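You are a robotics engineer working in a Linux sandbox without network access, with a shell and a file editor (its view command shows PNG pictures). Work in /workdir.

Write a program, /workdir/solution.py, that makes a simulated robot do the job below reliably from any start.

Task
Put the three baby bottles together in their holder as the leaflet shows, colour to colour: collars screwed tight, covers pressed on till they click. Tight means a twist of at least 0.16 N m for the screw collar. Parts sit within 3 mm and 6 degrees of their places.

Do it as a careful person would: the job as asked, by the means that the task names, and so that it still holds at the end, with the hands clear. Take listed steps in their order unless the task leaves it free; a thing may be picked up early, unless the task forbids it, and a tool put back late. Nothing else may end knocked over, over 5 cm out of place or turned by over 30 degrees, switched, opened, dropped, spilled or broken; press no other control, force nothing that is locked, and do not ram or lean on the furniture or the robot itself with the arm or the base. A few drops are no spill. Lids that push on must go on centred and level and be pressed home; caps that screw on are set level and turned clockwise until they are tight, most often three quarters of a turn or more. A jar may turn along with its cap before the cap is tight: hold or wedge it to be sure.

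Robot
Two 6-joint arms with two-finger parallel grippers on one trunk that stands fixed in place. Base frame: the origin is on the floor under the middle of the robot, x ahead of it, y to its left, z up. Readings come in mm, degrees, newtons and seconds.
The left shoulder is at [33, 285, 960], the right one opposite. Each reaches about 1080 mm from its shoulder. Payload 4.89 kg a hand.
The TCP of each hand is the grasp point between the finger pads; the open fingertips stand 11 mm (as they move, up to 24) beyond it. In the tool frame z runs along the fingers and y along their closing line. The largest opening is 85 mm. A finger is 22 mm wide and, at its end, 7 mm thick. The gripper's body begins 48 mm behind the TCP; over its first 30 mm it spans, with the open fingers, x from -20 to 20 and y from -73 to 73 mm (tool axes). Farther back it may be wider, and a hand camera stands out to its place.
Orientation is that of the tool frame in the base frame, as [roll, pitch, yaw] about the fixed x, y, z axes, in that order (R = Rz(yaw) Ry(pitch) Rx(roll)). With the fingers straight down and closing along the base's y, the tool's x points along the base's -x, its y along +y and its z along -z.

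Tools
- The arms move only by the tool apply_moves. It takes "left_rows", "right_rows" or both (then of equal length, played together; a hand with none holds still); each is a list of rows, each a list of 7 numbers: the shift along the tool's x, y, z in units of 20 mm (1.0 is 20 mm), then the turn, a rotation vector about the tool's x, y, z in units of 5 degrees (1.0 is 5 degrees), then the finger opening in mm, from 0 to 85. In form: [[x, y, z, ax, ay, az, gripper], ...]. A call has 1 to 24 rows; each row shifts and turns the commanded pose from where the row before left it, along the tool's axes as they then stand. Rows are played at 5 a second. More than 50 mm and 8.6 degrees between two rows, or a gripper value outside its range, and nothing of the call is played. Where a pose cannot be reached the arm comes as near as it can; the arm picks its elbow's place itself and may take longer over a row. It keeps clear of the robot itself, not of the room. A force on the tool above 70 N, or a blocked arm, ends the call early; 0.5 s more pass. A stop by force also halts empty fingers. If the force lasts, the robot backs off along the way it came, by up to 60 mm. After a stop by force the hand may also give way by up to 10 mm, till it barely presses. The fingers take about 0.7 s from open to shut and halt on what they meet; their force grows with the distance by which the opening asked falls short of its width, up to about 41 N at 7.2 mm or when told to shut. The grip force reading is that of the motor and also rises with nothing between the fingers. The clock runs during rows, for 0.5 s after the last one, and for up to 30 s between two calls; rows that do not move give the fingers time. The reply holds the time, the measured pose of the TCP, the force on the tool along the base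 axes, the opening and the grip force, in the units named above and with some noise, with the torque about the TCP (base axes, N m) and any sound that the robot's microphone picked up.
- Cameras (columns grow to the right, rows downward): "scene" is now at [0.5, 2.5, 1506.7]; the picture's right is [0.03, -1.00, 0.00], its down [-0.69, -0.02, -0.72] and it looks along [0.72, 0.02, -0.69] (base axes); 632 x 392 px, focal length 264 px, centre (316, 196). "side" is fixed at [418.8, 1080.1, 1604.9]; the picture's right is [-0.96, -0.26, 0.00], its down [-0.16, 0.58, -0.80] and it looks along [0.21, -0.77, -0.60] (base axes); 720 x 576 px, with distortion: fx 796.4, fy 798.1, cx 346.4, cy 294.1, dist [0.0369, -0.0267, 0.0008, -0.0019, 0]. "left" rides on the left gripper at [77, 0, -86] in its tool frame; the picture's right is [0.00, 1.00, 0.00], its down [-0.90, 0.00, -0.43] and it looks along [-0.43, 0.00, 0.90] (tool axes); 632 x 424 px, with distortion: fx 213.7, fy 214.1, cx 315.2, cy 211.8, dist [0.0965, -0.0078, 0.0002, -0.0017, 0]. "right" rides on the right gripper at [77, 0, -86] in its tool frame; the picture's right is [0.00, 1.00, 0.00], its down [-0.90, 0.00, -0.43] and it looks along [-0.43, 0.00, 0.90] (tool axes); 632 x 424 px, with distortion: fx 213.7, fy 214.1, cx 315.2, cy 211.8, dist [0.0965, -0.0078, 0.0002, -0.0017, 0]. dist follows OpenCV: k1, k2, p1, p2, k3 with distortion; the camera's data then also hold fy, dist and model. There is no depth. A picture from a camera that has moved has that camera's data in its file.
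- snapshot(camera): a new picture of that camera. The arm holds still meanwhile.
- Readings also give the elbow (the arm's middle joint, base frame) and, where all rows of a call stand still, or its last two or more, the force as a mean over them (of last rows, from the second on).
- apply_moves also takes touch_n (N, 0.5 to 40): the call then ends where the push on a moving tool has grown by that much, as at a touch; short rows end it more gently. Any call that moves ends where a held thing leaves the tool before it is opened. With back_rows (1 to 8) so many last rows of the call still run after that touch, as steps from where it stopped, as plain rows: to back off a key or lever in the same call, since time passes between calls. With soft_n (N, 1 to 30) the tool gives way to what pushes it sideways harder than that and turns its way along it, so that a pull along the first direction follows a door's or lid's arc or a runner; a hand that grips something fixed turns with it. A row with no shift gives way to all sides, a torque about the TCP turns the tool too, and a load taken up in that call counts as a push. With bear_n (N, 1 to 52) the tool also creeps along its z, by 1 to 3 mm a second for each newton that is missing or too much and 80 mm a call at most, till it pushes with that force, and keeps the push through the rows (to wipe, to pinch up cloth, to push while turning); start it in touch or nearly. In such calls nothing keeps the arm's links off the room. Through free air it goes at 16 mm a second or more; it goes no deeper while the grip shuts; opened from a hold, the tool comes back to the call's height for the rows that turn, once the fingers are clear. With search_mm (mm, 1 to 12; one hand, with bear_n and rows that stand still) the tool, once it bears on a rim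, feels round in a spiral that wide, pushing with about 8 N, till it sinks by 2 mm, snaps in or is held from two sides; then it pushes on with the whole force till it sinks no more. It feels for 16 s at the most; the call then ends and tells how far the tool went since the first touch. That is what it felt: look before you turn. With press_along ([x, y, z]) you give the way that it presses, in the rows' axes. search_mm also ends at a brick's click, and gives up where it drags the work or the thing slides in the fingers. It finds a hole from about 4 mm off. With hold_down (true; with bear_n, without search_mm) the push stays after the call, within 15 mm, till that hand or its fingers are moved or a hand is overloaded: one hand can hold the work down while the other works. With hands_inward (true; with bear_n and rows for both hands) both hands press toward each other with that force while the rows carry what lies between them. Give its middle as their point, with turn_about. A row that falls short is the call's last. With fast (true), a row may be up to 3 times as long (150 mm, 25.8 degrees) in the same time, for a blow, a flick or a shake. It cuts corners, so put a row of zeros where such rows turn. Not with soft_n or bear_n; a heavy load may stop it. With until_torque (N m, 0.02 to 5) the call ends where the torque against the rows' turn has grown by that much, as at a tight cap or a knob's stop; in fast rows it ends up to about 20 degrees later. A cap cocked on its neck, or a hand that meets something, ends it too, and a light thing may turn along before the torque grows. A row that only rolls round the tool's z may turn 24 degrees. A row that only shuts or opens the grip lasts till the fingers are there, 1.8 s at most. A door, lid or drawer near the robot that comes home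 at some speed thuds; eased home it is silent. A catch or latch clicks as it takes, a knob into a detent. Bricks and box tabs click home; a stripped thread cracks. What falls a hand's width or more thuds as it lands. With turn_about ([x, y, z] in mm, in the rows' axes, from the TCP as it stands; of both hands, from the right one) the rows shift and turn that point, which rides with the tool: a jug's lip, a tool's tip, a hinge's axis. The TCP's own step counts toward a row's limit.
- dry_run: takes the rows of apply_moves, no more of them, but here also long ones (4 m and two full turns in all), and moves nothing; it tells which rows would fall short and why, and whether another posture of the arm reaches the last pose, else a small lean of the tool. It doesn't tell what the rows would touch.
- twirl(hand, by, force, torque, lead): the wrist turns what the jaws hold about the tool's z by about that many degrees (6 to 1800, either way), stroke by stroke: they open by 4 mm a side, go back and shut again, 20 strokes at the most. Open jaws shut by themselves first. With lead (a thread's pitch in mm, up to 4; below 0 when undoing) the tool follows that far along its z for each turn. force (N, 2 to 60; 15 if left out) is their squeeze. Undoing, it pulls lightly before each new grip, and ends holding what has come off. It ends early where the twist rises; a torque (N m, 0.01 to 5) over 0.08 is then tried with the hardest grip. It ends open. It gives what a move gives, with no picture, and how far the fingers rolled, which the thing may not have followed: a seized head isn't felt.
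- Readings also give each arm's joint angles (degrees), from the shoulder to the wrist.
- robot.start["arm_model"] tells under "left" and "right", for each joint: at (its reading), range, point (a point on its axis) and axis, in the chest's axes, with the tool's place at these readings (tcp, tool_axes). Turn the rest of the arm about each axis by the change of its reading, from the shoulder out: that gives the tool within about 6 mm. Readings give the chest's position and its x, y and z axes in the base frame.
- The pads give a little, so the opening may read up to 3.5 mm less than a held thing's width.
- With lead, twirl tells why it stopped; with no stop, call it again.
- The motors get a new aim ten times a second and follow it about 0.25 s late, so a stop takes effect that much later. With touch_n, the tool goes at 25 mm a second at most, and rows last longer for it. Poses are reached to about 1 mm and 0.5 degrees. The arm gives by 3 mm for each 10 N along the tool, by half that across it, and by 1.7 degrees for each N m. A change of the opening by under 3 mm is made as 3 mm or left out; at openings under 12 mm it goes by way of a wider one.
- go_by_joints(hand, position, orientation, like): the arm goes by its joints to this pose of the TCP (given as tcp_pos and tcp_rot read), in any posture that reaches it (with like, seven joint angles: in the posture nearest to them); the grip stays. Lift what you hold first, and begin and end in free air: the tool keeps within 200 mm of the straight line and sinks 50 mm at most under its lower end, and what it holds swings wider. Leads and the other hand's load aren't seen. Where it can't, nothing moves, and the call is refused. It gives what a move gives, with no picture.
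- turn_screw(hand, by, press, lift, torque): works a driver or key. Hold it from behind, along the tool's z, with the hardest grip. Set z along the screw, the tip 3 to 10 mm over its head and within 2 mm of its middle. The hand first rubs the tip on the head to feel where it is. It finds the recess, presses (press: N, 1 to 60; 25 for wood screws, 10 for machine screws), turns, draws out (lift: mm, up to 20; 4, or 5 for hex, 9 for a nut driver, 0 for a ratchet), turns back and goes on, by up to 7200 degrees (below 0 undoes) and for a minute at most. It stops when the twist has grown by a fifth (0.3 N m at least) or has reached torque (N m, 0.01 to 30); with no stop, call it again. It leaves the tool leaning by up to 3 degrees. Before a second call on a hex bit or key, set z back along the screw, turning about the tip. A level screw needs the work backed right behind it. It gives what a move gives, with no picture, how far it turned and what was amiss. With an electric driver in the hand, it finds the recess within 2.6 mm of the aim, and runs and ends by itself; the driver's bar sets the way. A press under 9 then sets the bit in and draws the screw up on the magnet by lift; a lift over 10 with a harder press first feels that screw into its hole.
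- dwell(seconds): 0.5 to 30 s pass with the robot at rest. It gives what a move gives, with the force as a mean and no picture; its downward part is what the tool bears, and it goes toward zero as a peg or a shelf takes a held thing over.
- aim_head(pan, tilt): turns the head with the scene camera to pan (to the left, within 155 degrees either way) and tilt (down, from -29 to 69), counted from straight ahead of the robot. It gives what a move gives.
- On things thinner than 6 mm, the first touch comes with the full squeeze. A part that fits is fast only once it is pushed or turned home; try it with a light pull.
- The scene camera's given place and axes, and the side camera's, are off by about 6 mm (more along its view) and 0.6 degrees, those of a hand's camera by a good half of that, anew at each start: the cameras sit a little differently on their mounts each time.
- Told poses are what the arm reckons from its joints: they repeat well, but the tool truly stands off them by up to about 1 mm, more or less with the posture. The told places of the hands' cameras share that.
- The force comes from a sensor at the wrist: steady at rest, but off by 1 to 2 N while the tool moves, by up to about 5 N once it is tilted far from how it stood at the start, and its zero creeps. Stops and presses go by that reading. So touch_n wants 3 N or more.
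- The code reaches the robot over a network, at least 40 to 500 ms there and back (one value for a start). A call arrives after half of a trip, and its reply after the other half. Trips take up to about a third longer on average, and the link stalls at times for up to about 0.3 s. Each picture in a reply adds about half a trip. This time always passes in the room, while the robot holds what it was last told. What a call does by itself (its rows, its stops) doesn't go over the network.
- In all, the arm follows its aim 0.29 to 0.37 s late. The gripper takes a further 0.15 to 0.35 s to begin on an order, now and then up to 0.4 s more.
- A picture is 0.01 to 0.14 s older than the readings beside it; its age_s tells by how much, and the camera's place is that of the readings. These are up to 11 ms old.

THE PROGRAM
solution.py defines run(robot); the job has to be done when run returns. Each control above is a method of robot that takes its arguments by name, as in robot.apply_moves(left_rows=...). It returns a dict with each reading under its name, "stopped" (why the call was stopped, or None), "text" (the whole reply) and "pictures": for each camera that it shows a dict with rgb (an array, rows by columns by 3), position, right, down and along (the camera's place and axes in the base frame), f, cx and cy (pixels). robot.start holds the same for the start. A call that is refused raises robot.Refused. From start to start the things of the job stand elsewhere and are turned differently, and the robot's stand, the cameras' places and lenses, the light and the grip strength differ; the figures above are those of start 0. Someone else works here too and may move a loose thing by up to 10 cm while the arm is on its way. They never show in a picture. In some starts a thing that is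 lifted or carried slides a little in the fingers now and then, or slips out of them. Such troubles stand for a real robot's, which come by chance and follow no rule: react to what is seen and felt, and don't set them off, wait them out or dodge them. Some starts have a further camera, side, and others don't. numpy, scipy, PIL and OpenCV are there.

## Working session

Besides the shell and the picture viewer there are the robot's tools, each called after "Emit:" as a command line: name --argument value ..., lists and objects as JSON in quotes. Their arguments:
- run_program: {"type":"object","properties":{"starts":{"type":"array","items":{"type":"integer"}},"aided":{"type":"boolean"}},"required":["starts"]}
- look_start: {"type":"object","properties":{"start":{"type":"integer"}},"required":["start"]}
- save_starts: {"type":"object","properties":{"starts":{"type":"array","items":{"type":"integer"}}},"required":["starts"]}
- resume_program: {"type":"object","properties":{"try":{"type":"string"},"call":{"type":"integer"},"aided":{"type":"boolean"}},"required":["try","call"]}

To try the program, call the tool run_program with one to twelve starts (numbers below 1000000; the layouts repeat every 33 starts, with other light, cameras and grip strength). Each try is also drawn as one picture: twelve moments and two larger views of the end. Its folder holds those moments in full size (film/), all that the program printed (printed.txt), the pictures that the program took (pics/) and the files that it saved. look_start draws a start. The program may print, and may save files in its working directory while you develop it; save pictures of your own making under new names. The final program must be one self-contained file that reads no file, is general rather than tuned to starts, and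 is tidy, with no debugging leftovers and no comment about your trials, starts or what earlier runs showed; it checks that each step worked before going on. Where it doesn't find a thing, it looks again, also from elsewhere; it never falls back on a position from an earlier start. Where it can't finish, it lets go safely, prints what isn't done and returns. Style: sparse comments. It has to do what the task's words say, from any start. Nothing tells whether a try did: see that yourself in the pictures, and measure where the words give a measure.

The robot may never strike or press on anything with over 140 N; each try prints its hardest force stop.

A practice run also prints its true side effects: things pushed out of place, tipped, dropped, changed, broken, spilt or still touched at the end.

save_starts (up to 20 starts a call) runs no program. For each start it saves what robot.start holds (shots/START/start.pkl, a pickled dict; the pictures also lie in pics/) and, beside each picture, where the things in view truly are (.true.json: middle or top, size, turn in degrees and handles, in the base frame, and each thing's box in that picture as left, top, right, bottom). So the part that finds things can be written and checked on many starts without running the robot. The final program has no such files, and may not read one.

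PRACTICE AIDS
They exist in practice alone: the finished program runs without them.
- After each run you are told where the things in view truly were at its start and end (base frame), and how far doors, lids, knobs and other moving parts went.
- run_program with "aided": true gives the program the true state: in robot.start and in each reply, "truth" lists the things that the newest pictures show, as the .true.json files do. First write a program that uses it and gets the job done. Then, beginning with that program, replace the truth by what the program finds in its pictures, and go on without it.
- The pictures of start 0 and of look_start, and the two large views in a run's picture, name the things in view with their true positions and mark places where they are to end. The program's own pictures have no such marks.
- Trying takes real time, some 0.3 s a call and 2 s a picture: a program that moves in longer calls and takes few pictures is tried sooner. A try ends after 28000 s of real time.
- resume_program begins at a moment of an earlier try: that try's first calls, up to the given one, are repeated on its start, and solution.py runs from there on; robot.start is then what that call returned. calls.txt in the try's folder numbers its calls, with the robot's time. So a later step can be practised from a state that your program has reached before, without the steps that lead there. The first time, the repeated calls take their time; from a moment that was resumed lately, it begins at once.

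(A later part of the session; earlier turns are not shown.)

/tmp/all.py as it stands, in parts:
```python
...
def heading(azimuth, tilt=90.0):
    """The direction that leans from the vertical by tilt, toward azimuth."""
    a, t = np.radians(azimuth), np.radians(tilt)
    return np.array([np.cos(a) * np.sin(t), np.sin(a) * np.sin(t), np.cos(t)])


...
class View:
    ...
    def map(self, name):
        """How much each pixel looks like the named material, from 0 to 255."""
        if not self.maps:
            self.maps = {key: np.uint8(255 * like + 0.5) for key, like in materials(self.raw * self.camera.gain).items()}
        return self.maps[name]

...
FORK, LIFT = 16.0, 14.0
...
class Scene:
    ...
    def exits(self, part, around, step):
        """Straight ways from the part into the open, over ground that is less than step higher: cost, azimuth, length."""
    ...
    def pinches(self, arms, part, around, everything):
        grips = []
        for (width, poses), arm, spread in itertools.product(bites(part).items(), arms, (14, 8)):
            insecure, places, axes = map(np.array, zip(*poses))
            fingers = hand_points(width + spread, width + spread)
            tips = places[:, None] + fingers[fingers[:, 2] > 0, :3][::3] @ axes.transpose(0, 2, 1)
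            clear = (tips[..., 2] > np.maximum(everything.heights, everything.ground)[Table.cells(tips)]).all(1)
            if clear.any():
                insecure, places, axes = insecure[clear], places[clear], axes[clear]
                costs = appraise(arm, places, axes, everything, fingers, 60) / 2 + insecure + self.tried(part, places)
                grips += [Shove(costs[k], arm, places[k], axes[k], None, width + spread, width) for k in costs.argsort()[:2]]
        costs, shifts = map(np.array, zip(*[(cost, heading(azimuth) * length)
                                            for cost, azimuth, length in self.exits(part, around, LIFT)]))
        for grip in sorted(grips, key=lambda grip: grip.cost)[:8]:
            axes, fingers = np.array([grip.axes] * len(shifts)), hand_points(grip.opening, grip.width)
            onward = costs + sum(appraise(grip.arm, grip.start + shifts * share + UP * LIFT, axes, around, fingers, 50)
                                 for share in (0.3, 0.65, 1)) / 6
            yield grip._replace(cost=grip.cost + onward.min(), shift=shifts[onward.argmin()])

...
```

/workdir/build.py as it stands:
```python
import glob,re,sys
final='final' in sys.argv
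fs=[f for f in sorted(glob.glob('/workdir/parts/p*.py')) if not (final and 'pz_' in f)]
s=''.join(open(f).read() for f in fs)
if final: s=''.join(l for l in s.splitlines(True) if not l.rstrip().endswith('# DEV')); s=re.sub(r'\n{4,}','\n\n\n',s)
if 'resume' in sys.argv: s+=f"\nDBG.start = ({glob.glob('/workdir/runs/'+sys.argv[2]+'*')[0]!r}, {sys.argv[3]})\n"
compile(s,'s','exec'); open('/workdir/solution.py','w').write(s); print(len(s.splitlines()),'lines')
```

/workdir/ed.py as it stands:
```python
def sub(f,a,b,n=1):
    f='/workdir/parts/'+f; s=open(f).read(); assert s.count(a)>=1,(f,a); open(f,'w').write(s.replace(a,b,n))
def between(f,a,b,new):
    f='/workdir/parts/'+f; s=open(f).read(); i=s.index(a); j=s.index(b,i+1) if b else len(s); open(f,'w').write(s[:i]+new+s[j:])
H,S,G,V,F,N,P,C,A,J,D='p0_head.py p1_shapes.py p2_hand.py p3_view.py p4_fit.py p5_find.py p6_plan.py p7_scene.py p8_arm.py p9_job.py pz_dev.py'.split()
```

```bash
cd /workdir && sed -n 331,600p parts/p9_job.py
```

```text
        due = [part for part, colours in fitting.items() if colours]
        if not due:
            self.stalls[kind] += 3
            return self.hunt()
        for part in due:
            goals = {colour: scene.goal(kind, colour, part) for colour in fitting[part]}
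            straight = next(plans(self.arms, part, scene.around(part), goals.values(), True), NO_PLAN)
            aside = scene.detour(self.arms, part, goals.values()) if straight[0] > AWKWARD else NO_PLAN
            direct = straight[0] < aside[0] + AWKWARD / 2
            cost, pick, put = straight if direct else aside
            if cost == np.inf:
                continue
            DBG.note('plan' if direct else 'plan aside', self, part, pick.arm.hand, pick.hold.slant, pick.cost, put.cost, '' if direct else put.thing)  # DEV
            try:
                self.take(part, pick)
                if direct:
                    return self.insert(pick.arm, next(colour for colour, goal in goals.items() if goal[0] is put.thing))
                return self.lay_down(pick.arm, put)
            except Mishap:
                pick.arm.failures[kind, part.colour, pick.hold.slant] += 1
                raise
        self.stalls[kind] += 1
        self.work_free(due[self.stalls[kind] % len(due)])

    def work_free(self, part):
        """Gets a part that can't be gripped properly where it lies into the open."""
        shove = self.scene.shove(self.arms, part)
        try:
            if shove is None:
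                raise Mishap(f'the {part.colour} {part.kind} is out of reach')
            arm, axes, arm.opening = shove.arm, shove.axes, shove.opening
            self.scene.shoves.append((part.heart, shove.start))
            DBG.note('nudge', self, part, arm.hand, shove.width, shove.cost, shove.shift, angle_between(axes[:, 2], -UP), shove.start[2])  # DEV
            self.travel(arm, shove.start + UP * 60, axes)
            arm.feel(shove.start, axes, 4)
            DBG.note('dragged 0', self, arm.place - shove.start, arm.stopped, arm.force)  # DEV
            if norm(arm.place - shove.start) < 4:
                if shove.width:
                    arm.grip(squeeze(part, shove.width))
                    DBG.note('dragged 1', self, arm.width, arm.force)  # DEV
                    arm.feel(arm.place + UP * LIFT, axes, 10)
                arm.feel(arm.place + shove.shift, axes, 6)
                DBG.note('dragged', self, arm.place - shove.start, arm.stopped, arm.force, arm.width)  # DEV
                if shove.width:
                    arm.feel(arm.place - UP * (part.lowest + LIFT + 3 - TABLE), axes, 4, slow=20)
                    DBG.note('dragged 3', self, arm.place - shove.start, arm.stopped, arm.force, arm.width)  # DEV
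                    arm.grip(shove.opening)
            arm.rise(60)
        finally:
            self.search(part)

    def bring_holder_near(self):
        """Draws the holder toward the robot if a ring is too far away for screwing."""
        scene = self.scene
        shift = scene.holder_shift()
        if norm(shift) == 0:
            return
        ring = scene.stacks['pink'][0]
        pick = min((Stop(arm, Hold('ring', *GRIPS['ring'][0], slant), ring, scene.obstacles([ring]), (20,), LOOK_RISE)
                    for arm in self.arms for slant in (0, -15, 15)), key=lambda stop: stop.cost)
        if pick.cost == np.inf:
            return
        arm, arm.opening = pick.arm, pick.opening
        DBG.note('drag', self, shift, arm.hand, pick.cost)  # DEV
        self.travel(arm, pick.above, pick.axes)
        if not self.sight_holder(arm.look(), 'pink') or not self.grasp(ring, pick):
            raise Mishap('the fingers missed the holder')
        before = arm.place
        arm.feel(arm.place + shift, arm.axes, 10)
        for thing in scene.built:
            thing.foot = thing.foot + (arm.place - before) * [1, 1, 0]
        arm.grip(pick.opening)
        arm.rise(LOOK_RISE)
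        self.find_holder()

    # ---- screwing and pressing

    def best_arm(self, thing, obstacles, width, poses):
        """The arm and the pose, out of poses(arm), that are best for working on the thing."""
        choices = []
        for arm in self.arms:
            places, axes = map(np.array, zip(*poses(arm)))
            cost = appraise(arm, places, axes, obstacles, hand_points(width + 12 * (width > 0), width), 20)
            best, near = cost.argmin(), norm(arm.place - thing.foot) < 250
            choices.append((cost[best] - 3 * near, arm, places[best], axes[best]))
        cost, *choice = min(choices, key=lambda choice: choice[0])
        if cost == np.inf:
            raise Mishap(f'the {thing.colour} {thing.kind} is out of reach')
        return choice

    def grip_collar(self, arm, collar, axes, height, width):
        """Shuts the fingers on the collar's body or upper step, and tells whether they are on it."""
        arm.roll_to(axes)
        place = collar.foot + UP * (height + finger_reach(width))
        arm.reach(np.append(place[:2], arm.place[2]), axes)
        for _ in range(3):
            arm.feel(place, axes, 5)
            arm.grip(0)
            DBG.note('on collar', self, arm.place - place, arm.width, arm.force, arm.moment)  # DEV
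            excess = arm.width - width
            if -1.7 < excess < 2 and abs(arm.place[2] - place[2]) < 1.6:
                return True
            place = place + UP * np.sign(excess) * 1.3
            arm.grip(COLLAR_OPENING)
        return False

    def stroke(self, arm, collar, press, angle):
        """Turns the collar, pressing so that the bottle can't spin along; tells whether the twist rose."""
        slack, roll, width = arm.moment[2], arm.joints[5], arm.width
        arm.bear(press)
        DBG.note('bearing', self, arm.place - collar.foot, arm.width, arm.force, arm.moment)  # DEV
        rolls = np.linspace(0, angle, 25)[1:]
        stopped = arm.play([(arm.place, arm.axes @ turn(UP * r)) for r in rolls], bear_n=press, until_torque=STOP_TWIST)
        held = 'torque' in arm.stopped if stopped else abs(arm.moment[2] - slack) > TIGHT_TWIST
        held = held and abs(arm.width - width) < 3
        self.turns[collar] = max(self.turns[collar] + (arm.joints[5] - roll) * MIRROR[arm.hand][1], 0)
        DBG.note('turned', self, arm.place - collar.foot, self.turns[collar], held, arm.width, arm.force, arm.moment)  # DEV
        collar.foot[2] = max(SET_DOWN['collar'] - self.turns[collar] / 360 * PITCH, HOME['collar'])
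        arm.grip(COLLAR_OPENING)
        arm.rise(collar.foot[2] + 50 - arm.place[2])
        return held

    def screw(self, colour):
        stack = self.scene.stacks[colour]
        collar = stack[-1]
        place = collar.foot + UP * (COLLAR_STEP[0] + finger_reach(COLLAR_STEP[1]))
        arm, _, start = self.best_arm(collar, self.obstacles(stack), COLLAR_STEP[1],
                                      lambda arm: [(place, wound_back(arm.hand, place))])
        arm.opening = COLLAR_OPENING
        self.travel(arm, place + UP * 45, start)
        if not self.sight_holder(arm.look(), colour):
            raise Mishap('the holder has been moved')
        for grip, press, angle in STROKES[self.turns[collar] > LEAST_TURN:]:
            if not self.grip_collar(arm, collar, start, *grip):
                break
            if self.stroke(arm, collar, press, angle):
                back = self.turns[collar] + 40
                if self.turns[collar] > LEAST_TURN:
                    self.fastened.add(collar)
                elif self.grip_collar(arm, collar, start @ turn(UP * back), *COLLAR_BODY):  # it jammed askew on the thread
                    self.stroke(arm, collar, 8, -back)
                break
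        arm.rise(collar.foot[2] + 85 - arm.place[2])
        if collar not in self.fastened:
            if self.turns[collar] == 0:
                self.search(stack.pop())
            raise Mishap(f'the {colour} collar did not come tight')

    def press(self, colour):
        stack = self.scene.stacks[colour]
        cover = stack[-1]
        spot = cover.foot + UP * cover.shape.top
        arm, place, axes = self.best_arm(cover, self.obstacles(stack), 0, lambda arm: pressing_poses(arm.hand, spot))
        arm.opening = 0.0
        self.travel(arm, place + UP * 20, axes)
        arm.reach(place + UP * 15, axes)
        arm.feel(place - UP * 6, axes, 6, slow=12)
        DBG.note('on cover', self, arm.place - place, arm.stopped, arm.force)  # DEV
        on_top = abs(arm.place[2] - place[2]) < 4
        for force in (34, 46):
            if on_top and cover not in self.fastened:
                arm.bear(force, 5)
                DBG.note('pressed', self, arm.place - place, arm.force, 'snap' in arm.text)  # DEV
                if 'snap' in arm.text or 'click' in arm.text:
                    cover.foot[2] = HOME['cover']
                    self.fastened.add(cover)
        arm.rise(30)
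        if cover not in self.fastened:
            self.search(stack.pop())
            raise Mishap(f'the {colour} cover did not click')

    # ---- the whole

    def spare_place(self, arm):
        """Where the held part can be laid down, if possible the way that it lay before."""
        part, obstacles = arm.load(), self.obstacles([arm.part])
        for tilt in sorted(LAID_AT[part.kind], key=lambda tilt: abs(tilt - arm.hold.taken_at)) + [part.tilt]:
            puts = [Stop(arm, arm.hold, thing, obstacles, (12,), rise)
                    for thing, _, rise in self.scene.lay_downs(part, obstacles, tilt)]
            for put in sorted(puts, key=lambda put: put.cost):
                if put.cost < np.inf and self.way_to(arm, put.above, put.axes) is not None:
                    return put
        return None

    def free_hand(self, arm):
        """Lays down what the hand still holds, at worst right where it is, or finds what it has lost."""
        if arm.hold is None:
            part, arm.part = arm.part, None
            return self.search(part)
        self.stalls[arm.hold] += 1
        put = self.spare_place(arm) if self.stalls[arm.hold] < 4 else None
        if put:
            return self.lay_down(arm, put)
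        arm.feel(arm.place - UP * (arm.load().lowest - TABLE + 4), arm.axes, 4)
        self.search(self.let_go(arm, LOOK_RISE))

    def inspect(self, kind):
        """Makes sure that the parts of this kind are all still on their stacks, before they are covered."""
        scene = self.scene
        views = self.look_around(scene.stacks['pink'][0].foot + UP * 90)
        fit(scene.built, views, (4, 2), SLIDING, scene.things)
        self.inspected.add(kind)
        for colour, stack in scene.stacks.items():
            if stack[-1].kind == kind:
                part = stack.pop()
                if not self.sight_on_stack(views, part, colour):
                    self.search(part)

    def next_step(self, kind):
        for arm in self.arms:
            if arm.part is not None:
                return lambda: self.free_hand(arm)
        fasten = dict(collar=self.screw, cover=self.press).get(kind)
        for colour, stack in self.scene.stacks.items():
            if fasten and stack[-1].kind == kind and stack[-1] not in self.fastened:
                return lambda: fasten(colour)
        if self.scene.waiting_for(kind) and self.stalls[kind] < STALLS:
            self.inspected.discard(kind)
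            return lambda: self.install(kind)
        if not fasten and kind not in self.inspected:
            return lambda: self.inspect(kind)
        return None

    def attempt(self, step, *arguments):
        try:
            step(*arguments)
        except (Mishap, ValueError) as mishap:
            print(f'Note: {mishap}.')
            DBG.say('MISHAP', str(mishap))  # DEV

    def assemble(self):
        if self.scene.missing:
            self.attempt(self.hunt)
        self.attempt(self.bring_holder_near)
        for kind in ORDER:
            for _ in range(ATTEMPTS):
                step = self.next_step(kind)
                if step is None:
                    break
                DBG.checkpoint(self, not any(arm.part for arm in self.arms))  # DEV
                self.attempt(step)

    def withdraw(self):
        for arm in self.arms * 4:
            if arm.hold is not None:
                self.attempt(self.free_hand, arm)
        for arm in self.arms * 2:
            self.attempt(self.park, arm)

    def undone(self):
        if self.scene is None:
            return ['nothing is assembled']
        left = []
        for colour, stack in self.scene.stacks.items():
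            left += [f'{colour} {t.kind} not fast' for t in stack if t.kind in ('collar', 'cover') and t not in self.fastened]
            left += [f'no {kind} on the {colour} place' for kind in ORDER[len(stack) - 1:]]
        return left


def run(robot):
    job = Job(robot)
    DBG.begin(job)  # DEV
    for _ in range(3):
        if job.scene is None:
            job.attempt(job.survey)
    if job.scene is not None:
        job.assemble()
    job.withdraw()
    print('Not done: ' + '; '.join(job.undone()) + '.' if job.undone() else 'The three bottles are assembled.')
```

```bash
cd /workdir && cat parts/p5_find.py; cat t_find2.py t_search.py
```

```text
# ---------------------------------------------------------------- finding things

WORK_AREA = np.array([[410.0, -660.0], [1090.0, 780.0]])
CELL = 5.0
RESTING_TILTS = dict(ring={0: 1}, bottle={0: 1, 90: 24, 180: 1}, vent={0: 1, 76: 24, 127: 18, 180: 1},
                     teat={0: 1, 18: 8, 112: 12, 140: 6}, collar={0: 1, 16: 6, 90: 6, 180: 1},
                     cover={0: 1, 14: 6, 93: 12, 180: 1})
SURE = dict(ring=0.55, bottle=0.55, vent=0.6, teat=0.85, collar=0.6, cover=0.7)
DOUBT = 0.8


def votes(views, names, axes):
    """For each material, how well the views agree that it fills each cell of a grid."""
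    grid = np.stack(np.meshgrid(*map(np.float32, axes), indexing='ij'), -1)
    shares = []
    for cells in np.array_split(grid.reshape(-1, 3), grid.size // 150000 + 1):
        agree, judged = np.zeros((2, len(names), len(cells)), np.float32)
        for view in views:
            pixel = view.project(cells)
            trust = np.float32(np.clip(330 / norm(cells - view.eye, axis=1), 0, 1) ** 2) * view.sees(pixel)
            *looks, against = view.like(names + ['background'], pixel)
            agree += trust * looks
            judged += trust * np.maximum(looks, against)
        shares.append(agree / (judged + 0.04 * len(views) + 0.1))
    return dict(zip(names, np.hstack(shares).reshape(-1, *grid.shape[:3])))


def nearest_views(views, thing, count=5):
    usable = [v for v in views if v.sees(v.project(thing.middle[None]))[0]]
    return sorted(usable, key=lambda v: norm(v.eye - thing.middle))[:count]


class Table:
    """Height maps of what stays put: mats, pegs, cloths and the leaflet."""
    CORNER, STEP, SIZE = np.array([360.0, -780.0]), 2.0, (470, 850)
    MAT_SIZE, LEAFLET_WIDTH, LEAFLET_TOP, LEAFLET_LEAN = (320, 260), 420, 1012, 0.42

    def __init__(self, views):
        axes = [c + np.arange(n) * self.STEP for c, n in zip(self.CORNER, self.SIZE)]
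        self.spots = np.stack(np.meshgrid(*axes, indexing='ij'), -1)
        share = votes(views, ['mat', 'paper', 'beige', 'cloth'], [axes[0][::2], axes[1][::2], [MAT - 3]])
        share = {name: cv2.resize(s[..., 0], self.SIZE[::-1]) for name, s in share.items()}
        self.ground = np.full(self.SIZE, TABLE, np.float32)
        self.pegs = []
        for _ in range(2):
            middle, yaw = self.rectangle(share['mat'] * (self.ground == TABLE), self.MAT_SIZE)
            self.ground[self.covered(middle, yaw, self.MAT_SIZE)] = MAT
            pegs = [Thing('peg', 'mat', np.append(middle, MAT) + turn(UP * yaw) @ [110, y, 0]) for y in (-86, 0, 86)]
            for peg in pegs:
                fit([peg], nearest_views(views, peg), (7, 4, 2), STANDING)
            self.pegs = max(self.pegs, pegs, key=lambda row: sum(peg.score for peg in row))

        behind_mats = self.spots[self.ground == MAT, 0].max() + 20
        middle, yaw = self.rectangle(share['paper'] * (self.ground == TABLE), (60, self.LEAFLET_WIDTH), behind_mats)
        self.leaflet = middle, yaw  # DEV
        behind, aside = np.moveaxis((self.spots - middle) @ turn(UP * yaw)[:2, :2], -1, 0)
        self.board = np.minimum(TABLE + (behind + 33) / self.LEAFLET_LEAN, self.LEAFLET_TOP)
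        self.board[abs(aside) > self.LEAFLET_WIDTH / 2 + 8] = 0
        cloth = ndimage.binary_closing(ndimage.binary_opening(share['cloth'] > 0.4, iterations=3), iterations=6)
        heaps = np.where(cloth, TABLE + np.minimum(15 + 1.5 * self.STEP * ndimage.distance_transform_edt(cloth), 95), 0)
        self.fixed = np.float32(np.maximum.reduce([self.ground, self.board, heaps]))
        bare = ndimage.binary_opening(share['beige'] + share['mat'] > 0.55, iterations=4)
        rows, columns = (np.flatnonzero(p > 0.3 * p.max()) for p in (bare.sum(1), bare.sum(0)))
        top = np.zeros(self.SIZE, bool)
        top[max(rows[0], 1):rows[-1], max(columns[0], 1):columns[-1]] = True
        self.inland = ndimage.distance_transform_edt(top) * self.STEP

    def rectangle(self, share, size, behind=0):
        """Where a rectangle of that size best outlines a patch of the map."""
        reach = int(np.hypot(*size) / 2 / self.STEP) + 12
        grid = np.stack(np.mgrid[-reach:reach + 1, -reach:reach + 1], -1) * self.STEP
        found = []
        for yaw in np.arange(-20, 20.1, 1.0):
            local = grid @ turn(UP * yaw)[:2, :2]
            beyond = (abs(local) - np.divide(size, 2)).max(-1)
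            far_side = (behind > 0) & (local[..., 0] > size[0] / 2 - 20)
            kernel = -np.sign(beyond) * np.clip(1 - abs(beyond) / 20, 0, 1) * ~far_side
            response = cv2.filter2D(share, -1, np.float32(kernel), borderType=cv2.BORDER_CONSTANT)
            response *= self.spots[..., 0] > behind
            found.append((response.max(), yaw, self.spots.reshape(-1, 2)[response.argmax()]))
        _, yaw, middle = max(found, key=lambda f: f[0])
        return middle, yaw

    def covered(self, middle, yaw, size):
        return (abs((self.spots - middle[:2]) @ turn(UP * yaw)[:2, :2]) <= np.divide(size, 2)).all(-1)

    @classmethod
    def cells(cls, points):
        return tuple(np.clip((points[..., k] - cls.CORNER[k]) / cls.STEP + 0.5, 0, cls.SIZE[k] - 1).astype(int) for k in (0, 1))

    def at(self, heights, points):
        return heights[self.cells(points)]


def resting_axes(kind):
    return [heading(azimuth, tilt) for tilt, count in RESTING_TILTS[kind].items() for azimuth in np.arange(count) * 360 / count]


def guesses(kind, colour, share, corner, places, table, raised):
    """The poses in which the part best covers cells of its colour, with none of that colour around it."""
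    margin = 16
    padded = np.pad(share, margin)
    strides = np.array(padded.strides) // padded.itemsize
    seeds = np.argwhere(ndimage.uniform_filter(share, (3, 3, 3) if kind in ('vent', 'teat') else (11, 11, 3)) > 0.1)
    spots = corner + seeds * CELL
    usable = (table.at(table.inland, spots) > 0) & (table.at(table.fixed, spots) < spots[:, 2] + 25)
    seeds, spots = seeds[usable], spots[usable]
    ground = np.full(len(seeds), PLATE) if kind == 'ring' else table.at(table.ground, spots)
    found = []
    shape, heart = SHAPES['band' if kind == 'bottle' else kind], HEART[kind]
    for axis in resting_axes(kind):
        lowest = spots[:, 2] + Thing(kind, colour, -axis * heart, axis).lowest
        rest = ground if abs(axis[2]) == 1 else TABLE + 3
        resting = (lowest > rest - 4) & (lowest < rest + 5 + raised)
        here = spots[resting]
        at = ((seeds[resting] + margin) @ strides)[:, None]
        skins = ((skin - UP * heart) @ frame_about(axis).T for skin in (shape.skin(10, -2), shape.skin(14, 8)))
        inner, outer = (padded.ravel()[at + np.round(skin / CELL).astype(int) @ strides].mean(1) for skin in skins)
        worth = inner - 0.7 * outer
        for _ in range(places if len(here) else 0):
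            best = np.argmax(worth)
            if worth[best] > 0.1:
                found.append((worth[best], here[best], axis))
            worth[norm(here - here[best], axis=1) < 22] = 0
    kept = []
    for worth, spot, axis in sorted(found, key=lambda f: -f[0]):
        rivals = [k for k in kept if norm(k[1] - spot) < 22]
        new_place = not rivals and sum(k[3] for k in kept) < places
        new_way = 0 < len(rivals) < 3 and worth > 0.75 * rivals[0][0] and all(k[2] @ axis < 0.96 for k in rivals)
        if new_place or new_way or axis[2] == 1:
            kept.append((worth, spot, axis, new_place))
    return [Thing(kind, colour, spot - axis * heart, axis) for _, spot, axis, _ in kept]


def standing_bottles(views, colour, table, area):
    """Guesses from the near side of the band, which is all that shows of it from above."""
    spots = table.spots[::3, ::3].reshape(-1, 2)
    spots = spots[((spots > area[0]) & (spots < area[1])).all(1)]
    spots = np.column_stack([spots, table.at(cv2.dilate(table.ground, np.ones((9, 9))), spots)])
    spots = spots[(table.at(table.inland, spots) > 0) & (table.at(table.fixed, spots) < MAT + 25)]
    worth = np.zeros(len(spots))
    for view in views:
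        toward = unit((view.eye - spots) * [1, 1, 0])
        aside = toward[:, [1, 0, 2]] * [1, -1, 0]
        for out, side, height, sign in ((26, 0, 35, 1), (26, 0, 55, 1), (18, 18, 45, 1), (18, -18, 45, 1),
                                        (26, 0, 16, -1), (26, 0, 74, -1), (0, 34, 45, -1), (0, -34, 45, -1)):
            pixel = view.project(spots + toward * out + aside * side + UP * height)
            worth += sign * view.like([colour], pixel)[0] * view.sees(pixel)
    found = []
    while len(found) < 9 and worth.max(initial=0) > 2:
        best = spots[np.argmax(worth)]
        found.append(Thing('bottle', colour, best))
        worth[norm(spots - best, axis=1) < 30] = 0
    return found


def plausible(thing, table):
    """From 0 to 1: whether the thing rests on the table or a mat in a way that it could stay in."""
    if thing.kind == 'ring':
        return 1.0
    corners = thing.shape.corner[thing.shape.convex]
    around = np.linspace(0, 2 * np.pi, 24, endpoint=False)
    rims = np.array([(r * np.cos(a), r * np.sin(a), z) for r, z in corners for a in around])
    points = np.vstack([thing.foot + rims @ frame_about(thing.axis).T, thing.skin(5)])
    gaps = [points[:, 2] - table.at(table.ground, points + [x, y, 0]) for x in (-3, 3) for y in (-3, 3)]
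    gap = np.min(gaps, 0)
    touching = np.float32(points[gap < np.max(gaps, 0).min() + 2, :2])
    balance_point = thing.foot + thing.axis * dict(vent=62, teat=12).get(thing.kind, thing.shape.top / 2)
    overhang = -cv2.pointPolygonTest(cv2.convexHull(touching), tuple(balance_point[:2]), True)
    sunk = ramp(TABLE - points[:, 2].min(), 3, 9)
    printed = ramp(table.at(table.board, thing.heart) - thing.heart[2], 0, 20)
    return float((1 - 0.25 * ramp(gap.min(), 3, 8)) * (1 - 0.25 * ramp(overhang, 3, 8)) * (1 - sunk) * (1 - printed))


def overlap(a, b):
    if norm(a.middle - b.middle) > 110:
        return False
    spans = dict(vent=(66, 78), bottle=(22, 86), cover=(18, 28))
    cores = [t.foot + np.outer(np.linspace(*spans.get(t.kind, (10, 14)), 5), t.axis) for t in (a, b)]
    limit = 0.6 * sum(dict(vent=12, teat=14).get(t.kind, 25) for t in (a, b))
    return norm(cores[0][:, None] - cores[1], axis=2).min() < limit


def refine(thing, views, table, others):
    thing.score = fit([thing], views, (5, 3, 2), FREE, others) * plausible(thing, table)
    return thing


def settle(thing, views, table, others):
    """Fits a rough guess to the views and scores it."""
    near = nearest_views(views, thing)
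    slide([thing], near, 12)
    if fit([thing], near, (5, 3), [6, 6, 0.3, 1, 1, 1] if thing.axis[2] == 1 else FREE / 3, others) > 0.18:
        refine(thing, near, table, others)
    return thing


def polish(thing, views, table, others):
    """Tries the thing's other resting poses at the same place and keeps the best."""
    near = nearest_views(views, thing)
    trials = []
    for axis in resting_axes(thing.kind) + [-thing.axis]:
        trial = Thing(thing.kind, thing.colour, thing.heart - axis * HEART[thing.kind], axis)
        trial.foot[2] += (table.at(table.ground, thing.heart) if abs(axis[2]) == 1 else TABLE + 3) - trial.lowest
        slide([trial], near[:4], 10)
        fit([trial], near[:4], (9, 7, 6, 5, 4, 3), TUMBLED)
        trials.append(trial)
    best = sorted(trials, key=lambda t: -t.score)[:6]
    return max([thing] + [refine(trial, near, table, others) for trial in best], key=lambda t: t.score)


def certainty(thing):
    return thing.score / SURE[thing.kind]


def find(views, wanted, table, known=(), area=WORK_AREA, raised=0, thorough=True, doubtful=()):
    """Looks for the wanted (kind, colour) pairs on the table, away from the known things; doubtful finds come last."""
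    corner = np.append(area[0], TABLE + 2)
    axes = [np.arange(low, high, CELL) for low, high in zip(corner, np.append(area[1], TABLE + 115))]
    share = votes(views, sorted({patch_name(colour) for _, colour in wanted}), axes)
    candidates, likeliest = [], []
    for (kind, colour), count in sorted(collections.Counter(wanted).items()):
        rough = guesses(kind, colour, share[patch_name(colour)], corner, count + (6 if kind == 'teat' else 4), table, raised)
        if kind == 'bottle':
            rough += standing_bottles(views, colour, table, area)
        rough = [t for t in rough if not any(overlap(t, other) for other in known)]
        candidates += [settle(t, views, table, table.pegs) for t in rough]
        likeliest += rough[:3 * count:3]
    things, wanted, doubtful = [], list(wanted), list(doubtful)

    def vacant(thing):
        return (thing.kind, thing.colour) in wanted and not any(overlap(thing, other) for other in things + list(known))

    def accept(thing):
        things.append(thing)
        wanted.remove((thing.kind, thing.colour))

    for thing in sorted(candidates, key=certainty, reverse=True):
        if thing.score < 0.2 and thing not in likeliest or not vacant(thing):
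            continue
        if thorough and thing.kind != 'ring' and (certainty(thing) < 1 or thing.tilt > 45):
            thing = polish(thing, views, table, table.pegs)
        if certainty(thing) < (0.6 if thorough else 0.45) or not vacant(thing):
            continue
        if not thorough or certainty(thing) > 0.9:
            accept(thing)
        elif filled(thing, nearest_views(views, thing), things + list(known)) > (0.05 if thing.kind == 'bottle' else 0.2):
            (accept if certainty(thing) > DOUBT else doubtful.append)(thing)
    for thing in sorted(doubtful, key=certainty, reverse=True):
        if vacant(thing):
            accept(thing)
    global CANDS; CANDS = candidates + things  # DEV
    return things


def calibrate(things, views, table, spans):
    """Refines the cameras' mounts on these things; those that stand flat give the height."""
    slacks = []
    for thing in things:
        height = PLATE if thing.kind == 'ring' else table.at(table.ground, thing.foot)
        ring = thing.foot + np.array([heading(a) for a in range(0, 360, 30)]) * (thing.shape.radius + 5)
        flat = thing.kind == 'ring' or thing.kind != 'vent' and thing.tilt < 9 and np.ptp(table.at(table.ground, ring)) == 0
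        if flat:
            thing.axis, thing.foot = UP, np.append(thing.middle[:2], height)
        slacks.append(STANDING if flat else FREE)
    adjust(things, slacks, views, spans)
import dev; from dev import *
# t_find2.py part nparts [runs..]: replays the survey of recorded aided runs against the truth
def survey_of(run):
    L,P=run_log(run); cams={h:Camera() for h in HANDS}; V=[]; T={}
    for p in P[:12]:
        p=dict(p); p['rgb']=cv2.imdecode(p['rgb'],1); v=View(p,cams[p['hand']],(p['tcp'],p['axes']),p['width']); v.pic=p; v.hand=p['hand']; V.append(v)
        for t in p['truth'] or []:
            if t['name'] in KIND and not any(k[0]==t['name'] and norm(np.subtract(k[1:],t['centre']))<12 for k in T): T[(t['name'],*t['centre'])]=t
    for h in HANDS: balance([v for v in V if v.hand==h])
    table=Table(V); calibrate(find(V,RINGS+PARTS[-6:],table,thorough=False),V,table,(6,4,3,2)); table=Table(V)
    things=find(V,RINGS+PARTS,table); C=list(dev.CANDS); calibrate(things,V,table,(3,2,2))
    return V,table,things,list(T.values()),C
if __name__=='__main__':
    runs=sys.argv[3:] or [os.path.basename(d) for d in sorted(glob.glob('runs/02[2-9]_start*')+glob.glob('runs/0[3-9]?_start*')) if os.path.exists(d+'/log.pkl')]
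    for run in runs[int(sys.argv[1])::int(sys.argv[2])]:
        V,table,things,T,C=survey_of(run); out=[]
        for t in T:
            c=[x for x in things if x.kind==KIND[t['name']]]; b=min(c,key=lambda x:norm(x.middle-t['centre']))
            if norm(b.middle-t['centre'])>3.5 or abs(b.tilt-t['tilt'])>8: out.append((b.kind,t['centre'],t['tilt'],(b.middle-t['centre']).round(),round(b.tilt),round(b.score,2)))
        print(run,len(things),len(T),'low %.2f'%min(x.score/SURE[x.kind] for x in things),out,flush=True)
import dev; from dev import *
from t_y import scene_table
def cases(run):
    L,P=run_log(run); table=scene_table(run); last=12
    for l in L:
        if l[0]=='scene' and l[2]=='search':
            n=l[3]; idx=[i for i in range(n-4,n) if i>=last and P[i]['hand']==P[n-1]['hand'] and P[i]['width']>84 and P[n-1]['t']-P[i]['t']<25]; last=n
            if len(idx)<3: continue
            things=[Thing(*t) for t in l[4]]; th=things[-1]
            T=[t for i in idx for t in P[i]['truth'] or [] if KIND.get(t['name'])==th.kind]
            if not T: continue
            t=min(T,key=lambda t:norm(th.middle-t['centre']))
            V=[run_view(P,i) for i in idx]
            if norm(th.middle-t['centre'])>25 or not nearest_views(V,th): continue
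            yield run,n,V,table,things,th,t
if __name__=='__main__':
    runs=[os.path.basename(d) for d in sorted(glob.glob('runs/02[3-9]_start*')+glob.glob('runs/0[3-9]?_start*')) if os.path.exists(d+'/log.pkl')]
    kinds=sys.argv[3].split(',') if len(sys.argv)>3 else ORDER
    for run in runs[int(sys.argv[1])::int(sys.argv[2])]:
        for run,n,V,table,things,th,t in cases(run):
            if th.kind not in kinds: continue
            area=np.clip(th.heart[:2]+[[-220],[220]],*WORK_AREA)
            f=find(V,[(th.kind,th.colour)],table,things[:-1]+table.pegs,area,raised=10)
            g=find(V,[(th.kind,th.colour)],table,things+table.pegs,area,raised=10)
            d=lambda x: f's{x.score:.2f} f{filled(x,nearest_views(V,x),things[:-1]):.2f}'
            bad=not f or norm(f[0].middle-t['centre'])>4 or abs(f[0].tilt-t['tilt'])>10
            print(run,n,th.kind,t['centre'],t['tilt'],*[f'{(x.middle-t["centre"]).round()} t{x.tilt:.0f} {d(x)}' for x in f],'BAD' if bad else '',*[f'PHANTOM {x.middle.round()} {d(x)}' for x in g],flush=True)
```

```bash
cd /workdir && cat > /tmp/e.py <<'EOF'
from ed import *
sub(C, """        costs, shifts = map(np.array, zip(*[(cost, heading(azimuth) * length)
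                                            for cost, azimuth, length in self.exits(part, around, LIFT)]))
        for grip in sorted(grips, key=lambda grip: grip.cost)[:8]:
""", """        exits = self.exits(part, around, LIFT)
        costs, shifts = np.array([way[0] for way in exits]), np.array([heading(way[1]) * way[2] for way in exits])
        for grip in sorted(grips, key=lambda grip: grip.cost)[:8 if exits else 0]:
""")
EOF
PYTHONPATH=/workdir python /tmp/e.py && python build.py && ls runs | tail -40 && cat dev.py | head -60
```

```text
2237 lines
024_start36
025_start33
025_start35
025_start38
025_start39
025_start41
025_start42
026_start34
026_start37
026_start43
026_start44
026_start45
026_start46
027_start47
027_start48
027_start49
027_start50
027_start51
027_start52
028_start66
028_start68
028_start69
028_start73
028_start76
028_start77
029_start70
029_start71
029_start72
029_start99
030_start20
030_start21
030_start22
030_start23
030_start24
031_start21
032_start25
032_start26
032_start27
032_start28
032_start54
import glob,pickle,sys,time,os
_src=''.join(open(f).read() for f in sorted(glob.glob('/workdir/parts/p*.py')))
open('/tmp/all.py','w').write(_src)
exec(compile(_src,'/tmp/all.py','exec'))
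np.set_printoptions(precision=2, suppress=True, linewidth=200)
def rpy(r): return Rotation.from_euler('xyz', r, degrees=True).as_matrix()
def load_views(path,cams=None,sel=None):
    L=pickle.load(open(path,'rb')); cams=cams or {h:Camera() for h in HANDS}; V=[]
    for i,p in enumerate(L):
        if sel is not None and i not in sel: continue
        v=View(p,cams[p['hand']],(np.array(p['tcp']),rpy(p['rot'])),p['width']); v.hand=p['hand']; v.pic=p; v.i=i; V.append(v)
    return V,cams
def draw(view,things,scale=3,box=None,held=False,span=2):
    global DEV
    DEV=[]
    for t in things: match_edges(view,t,span,held=held)
    D=DEV; DEV=None
    im=np.ascontiguousarray(view.pic['rgb'][:,:,::-1])
    if box is None: box=(0,0,im.shape[1],im.shape[0])
    x0,y0,x1,y1=box
    M=np.array([[scale,0,(-x0+.5)*scale-.5],[0,scale,(-y0+.5)*scale-.5]],float)
    im=cv2.warpAffine(im,M,(int((x1-x0)*scale),int((y1-y0)*scale)),flags=cv2.INTER_CUBIC)
    for d in D:
        for p,a,o,s in zip(d[3],d[4],d[6],d[7]):
            q=M@[*p,1]; q2=M@[*(p+a*o),1]
            if s>.2: cv2.line(im,tuple(np.int32(q*16)),tuple(np.int32(q2*16)),(0,255,255),1,cv2.LINE_AA,4)
            cv2.circle(im,tuple(np.int32(q*16)),16,(0,0,255) if s>.2 else (255,0,0),-1,cv2.LINE_AA,4)
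    return im
def crop(view,t,px=300,held=False,pad=1.15,things=None):
    c=view.project(t.middle[None])[0]; r=t.shape.reach[-1]/2*view.focal[0]/max(20,((t.middle-view.eye)@view.axes[2]))*pad
    im=draw(view,things or [t],px/(2*r),(c[0]-r,c[1]-r,c[0]+r,c[1]+r),held)
    return cv2.resize(im,(px,px))
def sheet(ims,cols,name='/workdir/v/a.png'):
    ims=list(ims)
    while len(ims)%cols: ims.append(np.zeros_like(ims[0]))
    cv2.imwrite(name,np.vstack([np.hstack(ims[i:i+cols]) for i in range(0,len(ims),cols)]))
KIND={'feeding bottle':'bottle','vent tube':'vent','rubber teat':'teat','screw collar':'collar','teat cover':'cover'}
def truth_things(T):
    out=[];n={}
    for t in T:
        c=np.array(t['centre'])
        if t['name']=='bottle holder':
            for k,col in enumerate(COLOURS):
                p=c+heading(t["yaw"])*86*(k-1); o=Thing('ring',col,[p[0],p[1],752]); o.ttilt=0; o.true=o.middle; out.append(o)
        elif t['name'] in KIND:
            k=KIND[t['name']]; i=n.get(k,0); n[k]=i+1
            o=Thing(k,{'vent':'blue','teat':'beige'}.get(k,COLOURS[i%3]),c-UP*SHAPES[k].top/2); o.ttilt=t['tilt']; o.true=c; out.append(o)
    return out
def from_truth(o,V):
    best=None
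    for az in (range(0,360,45 if o.ttilt<40 else 20) if o.ttilt>2 else [0]):
        ax=heading(az,o.ttilt); t=Thing(o.kind,o.colour,o.true-ax*o.shape.top/2,ax)
        vs=sorted([v for v in V if v.sees(v.project(t.middle[None]))[0]],key=lambda v:norm(v.eye-t.middle))[:5]
        fit(t,vs,(6,4,2),np.array([4,4,4,10,10.]) if o.ttilt>2 else np.array([4,4,4,.1,.1]))
        if best is None or t.score>best.score: best=t
    best.true=o.true; best.ttilt=o.ttilt
    return best
SETS={s:f'/workdir/runs/011_start{s}/log.pkl' for s in (0,1,2,4,5,6,8,9,10,11,12,13)}; SETS[7]='/workdir/runs/010_start7/log.pkl'
def all_truth(s): return json.load(open(f'/workdir/shots/{s}/pics/000_scene.true.json'))
import json
```

Emit:
run_program --starts '[100,101,102,103]' --aided true

```text
start 100: the program ran to its end; ended at 3082 s after 1486 calls; force stops 0; side effects: none; picture: runs/033_start100/film.png
truly, at the start (base frame, mm): bottle holder middle [729.0, 101.0, 755.0], turned -76.0 degrees; feeding bottle middle [740.0, 400.0, 799.0], turned -89.0 degrees; vent tube middle [658.0, -81.0, 757.0], turned -13.0 degrees; rubber teat middle [569.0, -99.0, 768.0], turned 54.0 degrees; feeding bottle middle [769.0, 300.0, 799.0], turned -31.0 degrees; vent tube middle [834.0, -344.0, 782.0], turned 114.0 degrees; rubber teat middle [854.0, -192.0, 760.0], turned -163.0 degrees; feeding bottle middle [751.0, 503.0, 799.0], turned -3.0 degrees; vent tube middle [739.0, -209.0, 761.0], turned 161.0 degrees; rubber teat middle [658.0, -262.0, 768.0], turned 21.0 degrees; screw collar middle [568.0, -385.0, 750.0], turned 111.0 degrees; teat cover middle [512.0, 252.0, 767.0], turned -146.0 degrees; screw collar middle [503.0, -105.0, 755.0], turned -90.0 degrees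; teat cover middle [619.0, 387.0, 771.0], turned -153.0 degrees; screw collar middle [480.0, -304.0, 750.0], turned 97.0 degrees; teat cover middle [627.0, 495.0, 771.0], turned 118.0 degrees
truly, at the end (base frame, mm): bottle holder middle [732.0, 107.0, 755.0], turned -76.0 degrees; feeding bottle middle [713.0, 191.0, 803.0], turned -108.0 degrees; vent tube middle [733.0, 107.0, 828.0], turned 130.0 degrees; rubber teat middle [753.0, 24.0, 876.0], turned 13.0 degrees; feeding bottle middle [733.0, 107.0, 803.0], turned -35.0 degrees; vent tube middle [713.0, 190.0, 828.0], turned -175.0 degrees; rubber teat middle [713.0, 190.0, 876.0], turned -62.0 degrees; feeding bottle middle [753.0, 23.0, 803.0], turned -54.0 degrees; vent tube middle [753.0, 24.0, 828.0], turned 17.0 degrees; rubber teat middle [733.0, 107.0, 876.0], turned 119.0 degrees; screw collar middle [713.0, 191.0, 854.0], turned -39.0 degrees; teat cover middle [713.0, 191.0, 880.0], turned -20.0 degrees; screw collar middle [733.0, 107.0, 854.0], turned 34.0 degrees; teat cover middle [776.0, 75.0, 775.0], turned -89.0 degrees; screw collar middle [753.0, 23.0, 854.0], turned 174.0 degrees; teat cover middle [753.0, 23.0, 880.0], turned 67.0 degrees
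Note: a teat has been moved.
Note: a cover has been moved.
Not done: no cover on the pink place.

start 101: the program ran to its end; ended at 3469 s after 1384 calls; force stops 0; side effects: none; picture: runs/033_start101/film.png
truly, at the start (base frame, mm): bottle holder middle [797.0, 68.0, 755.0], turned 27.0 degrees; feeding bottle middle [773.0, 351.0, 799.0], turned -164.0 degrees; vent tube middle [898.0, -116.0, 759.0], turned 12.0 degrees; rubber teat middle [755.0, -118.0, 768.0], turned -136.0 degrees; feeding bottle middle [890.0, 272.0, 799.0], turned -168.0 degrees; vent tube middle [946.0, -267.0, 753.0], turned -165.0 degrees; rubber teat middle [730.0, -384.0, 760.0], turned -82.0 degrees; feeding bottle middle [853.0, 603.0, 766.0], turned -174.0 degrees; vent tube middle [829.0, -237.0, 761.0], turned -169.0 degrees; rubber teat middle [609.0, -313.0, 768.0], turned -33.0 degrees; screw collar middle [842.0, -383.0, 750.0], turned -59.0 degrees; teat cover middle [690.0, 260.0, 771.0], turned -74.0 degrees; screw collar middle [682.0, -98.0, 758.0], turned -113.0 degrees; teat cover middle [764.0, 473.0, 771.0], turned -16.0 degrees; screw collar middle [706.0, -242.0, 758.0], turned -91.0 degrees; teat cover middle [613.0, 493.0, 768.0], turned -43.0 degrees
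truly, at the end (base frame, mm): bottle holder middle [796.0, 68.0, 755.0], turned 26.0 degrees; feeding bottle middle [720.0, 30.0, 803.0], turned 173.0 degrees; vent tube middle [719.0, 29.0, 828.0], turned 61.0 degrees; rubber teat middle [873.0, 107.0, 876.0], turned -122.0 degrees; feeding bottle middle [797.0, 68.0, 803.0], turned 80.0 degrees; vent tube middle [873.0, 107.0, 828.0], turned -156.0 degrees; rubber teat middle [720.0, 30.0, 876.0], turned -146.0 degrees; feeding bottle middle [873.0, 106.0, 803.0], turned 149.0 degrees; vent tube middle [797.0, 68.0, 828.0], turned 77.0 degrees; rubber teat middle [797.0, 68.0, 876.0], turned 15.0 degrees; screw collar middle [720.0, 30.0, 854.0], turned 30.0 degrees; teat cover middle [720.0, 30.0, 880.0], turned -22.0 degrees; screw collar middle [797.0, 68.0, 854.0], turned -2.0 degrees; teat cover middle [797.0, 68.0, 880.0], turned 131.0 degrees; screw collar middle [873.0, 106.0, 854.0], turned 145.0 degrees; teat cover middle [873.0, 106.0, 880.0], turned 10.0 degrees
Note: the teat slipped out of the fingers.
Note: the fingers missed the teat.
Note: a cover has been moved.
The three bottles are assembled.

start 102: the program ran to its end; ended at 4056 s after 1696 calls; force stops 0; side effects: none; picture: runs/033_start102/film.png
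truly, at the start (base frame, mm): bottle holder middle [690.0, 77.0, 755.0], turned 157.0 degrees; feeding bottle middle [771.0, 446.0, 799.0], turned -116.0 degrees; vent tube middle [789.0, -87.0, 757.0], turned 50.0 degrees; rubber teat middle [662.0, -101.0, 768.0], turned -17.0 degrees; feeding bottle middle [736.0, 293.0, 799.0], turned 88.0 degrees; vent tube middle [485.0, -198.0, 782.0], turned 19.0 degrees; rubber teat middle [823.0, -380.0, 760.0], turned -89.0 degrees; feeding bottle middle [640.0, 508.0, 799.0], turned -86.0 degrees; vent tube middle [841.0, -223.0, 782.0], turned -18.0 degrees; rubber teat middle [738.0, -234.0, 768.0], turned 73.0 degrees; screw collar middle [839.0, -311.0, 755.0], turned -2.0 degrees; teat cover middle [637.0, 288.0, 771.0], turned 106.0 degrees; screw collar middle [553.0, -106.0, 758.0], turned 154.0 degrees; teat cover middle [540.0, 398.0, 771.0], turned -89.0 degrees; screw collar middle [576.0, -380.0, 750.0], turned -15.0 degrees; teat cover middle [572.0, 515.0, 771.0], turned 86.0 degrees
truly, at the end (base frame, mm): bottle holder middle [691.0, 75.0, 755.0], turned 157.0 degrees; feeding bottle middle [771.0, 42.0, 803.0], turned 94.0 degrees; vent tube middle [770.0, 41.0, 828.0], turned 99.0 degrees; rubber teat middle [691.0, 74.0, 876.0], turned 76.0 degrees; feeding bottle middle [691.0, 75.0, 803.0], turned 26.0 degrees; vent tube middle [612.0, 108.0, 828.0], turned 68.0 degrees; rubber teat middle [612.0, 108.0, 876.0], turned -105.0 degrees; feeding bottle middle [612.0, 108.0, 803.0], turned -151.0 degrees; vent tube middle [690.0, 74.0, 828.0], turned 4.0 degrees; rubber teat middle [771.0, 41.0, 876.0], turned 40.0 degrees; screw collar middle [771.0, 42.0, 854.0], turned 176.0 degrees; teat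 cover middle [771.0, 42.0, 880.0], turned -14.0 degrees; screw collar middle [691.0, 75.0, 854.0], turned 103.0 degrees; teat cover middle [691.0, 75.0, 880.0], turned 128.0 degrees; screw collar middle [612.0, 108.0, 854.0], turned -103.0 degrees; teat cover middle [612.0, 108.0, 880.0], turned 162.0 degrees
Note: the bottle slipped out of the fingers.
Note: a teat has been moved.
Note: the beige teat is out of reach.
Note: the beige teat is out of reach.
The three bottles are assembled.

start 103: the program ran to its end; ended at 3749 s after 1551 calls; force stops 0; side effects: none; picture: runs/033_start103/film.png
truly, at the start (base frame, mm): bottle holder middle [714.0, 30.0, 755.0], turned 180.0 degrees; feeding bottle middle [517.0, 380.0, 799.0], turned -57.0 degrees; vent tube middle [604.0, -170.0, 761.0], turned 108.0 degrees; rubber teat middle [702.0, -160.0, 768.0], turned 129.0 degrees; feeding bottle middle [712.0, 236.0, 799.0], turned 45.0 degrees; vent tube middle [636.0, -332.0, 761.0], turned 82.0 degrees; rubber teat middle [568.0, -266.0, 768.0], turned 153.0 degrees; feeding bottle middle [704.0, 355.0, 799.0], turned 60.0 degrees; vent tube middle [697.0, -277.0, 761.0], turned -18.0 degrees; rubber teat middle [848.0, -290.0, 764.0], turned -25.0 degrees; screw collar middle [494.0, -367.0, 755.0], turned -81.0 degrees; teat cover middle [564.0, 235.0, 771.0], turned -62.0 degrees; screw collar middle [514.0, -148.0, 758.0], turned -169.0 degrees; teat cover middle [795.0, 342.0, 771.0], turned 121.0 degrees; screw collar middle [840.0, -222.0, 755.0], turned 82.0 degrees; teat cover middle [624.0, 466.0, 768.0], turned 39.0 degrees
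truly, at the end (base frame, mm): bottle holder middle [713.0, 30.0, 755.0], turned 180.0 degrees; feeding bottle middle [799.0, 29.0, 803.0], turned 173.0 degrees; vent tube middle [713.0, 30.0, 828.0], turned 161.0 degrees; rubber teat middle [714.0, 30.0, 876.0], turned 170.0 degrees; feeding bottle middle [713.0, 31.0, 803.0], turned 4.0 degrees; vent tube middle [799.0, 29.0, 828.0], turned 49.0 degrees; rubber teat middle [798.0, 29.0, 876.0], turned 163.0 degrees; feeding bottle middle [627.0, 30.0, 803.0], turned 46.0 degrees; vent tube middle [628.0, 31.0, 828.0], turned 88.0 degrees; rubber teat middle [729.0, -54.0, 752.0], turned -30.0 degrees; screw collar middle [799.0, 29.0, 854.0], turned 40.0 degrees; teat cover middle [799.0, 29.0, 880.0], turned 40.0 degrees; screw collar middle [713.0, 31.0, 854.0], turned 10.0 degrees; teat cover middle [713.0, 31.0, 880.0], turned 34.0 degrees; screw collar middle [840.0, -222.0, 755.0], turned 82.0 degrees; teat cover middle [624.0, 466.0, 767.0], turned 39.0 degrees
Note: the teat lies badly in the fingers.
Note: the beige teat is out of reach.
Note: the beige teat is out of reach.
Note: the beige teat is out of reach.
Note: the beige teat is out of reach.
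Note: the beige teat is out of reach.
Note: the cover would not go into place.
Not done: no teat on the yellow place; no collar on the yellow place; no cover on the yellow place.
```

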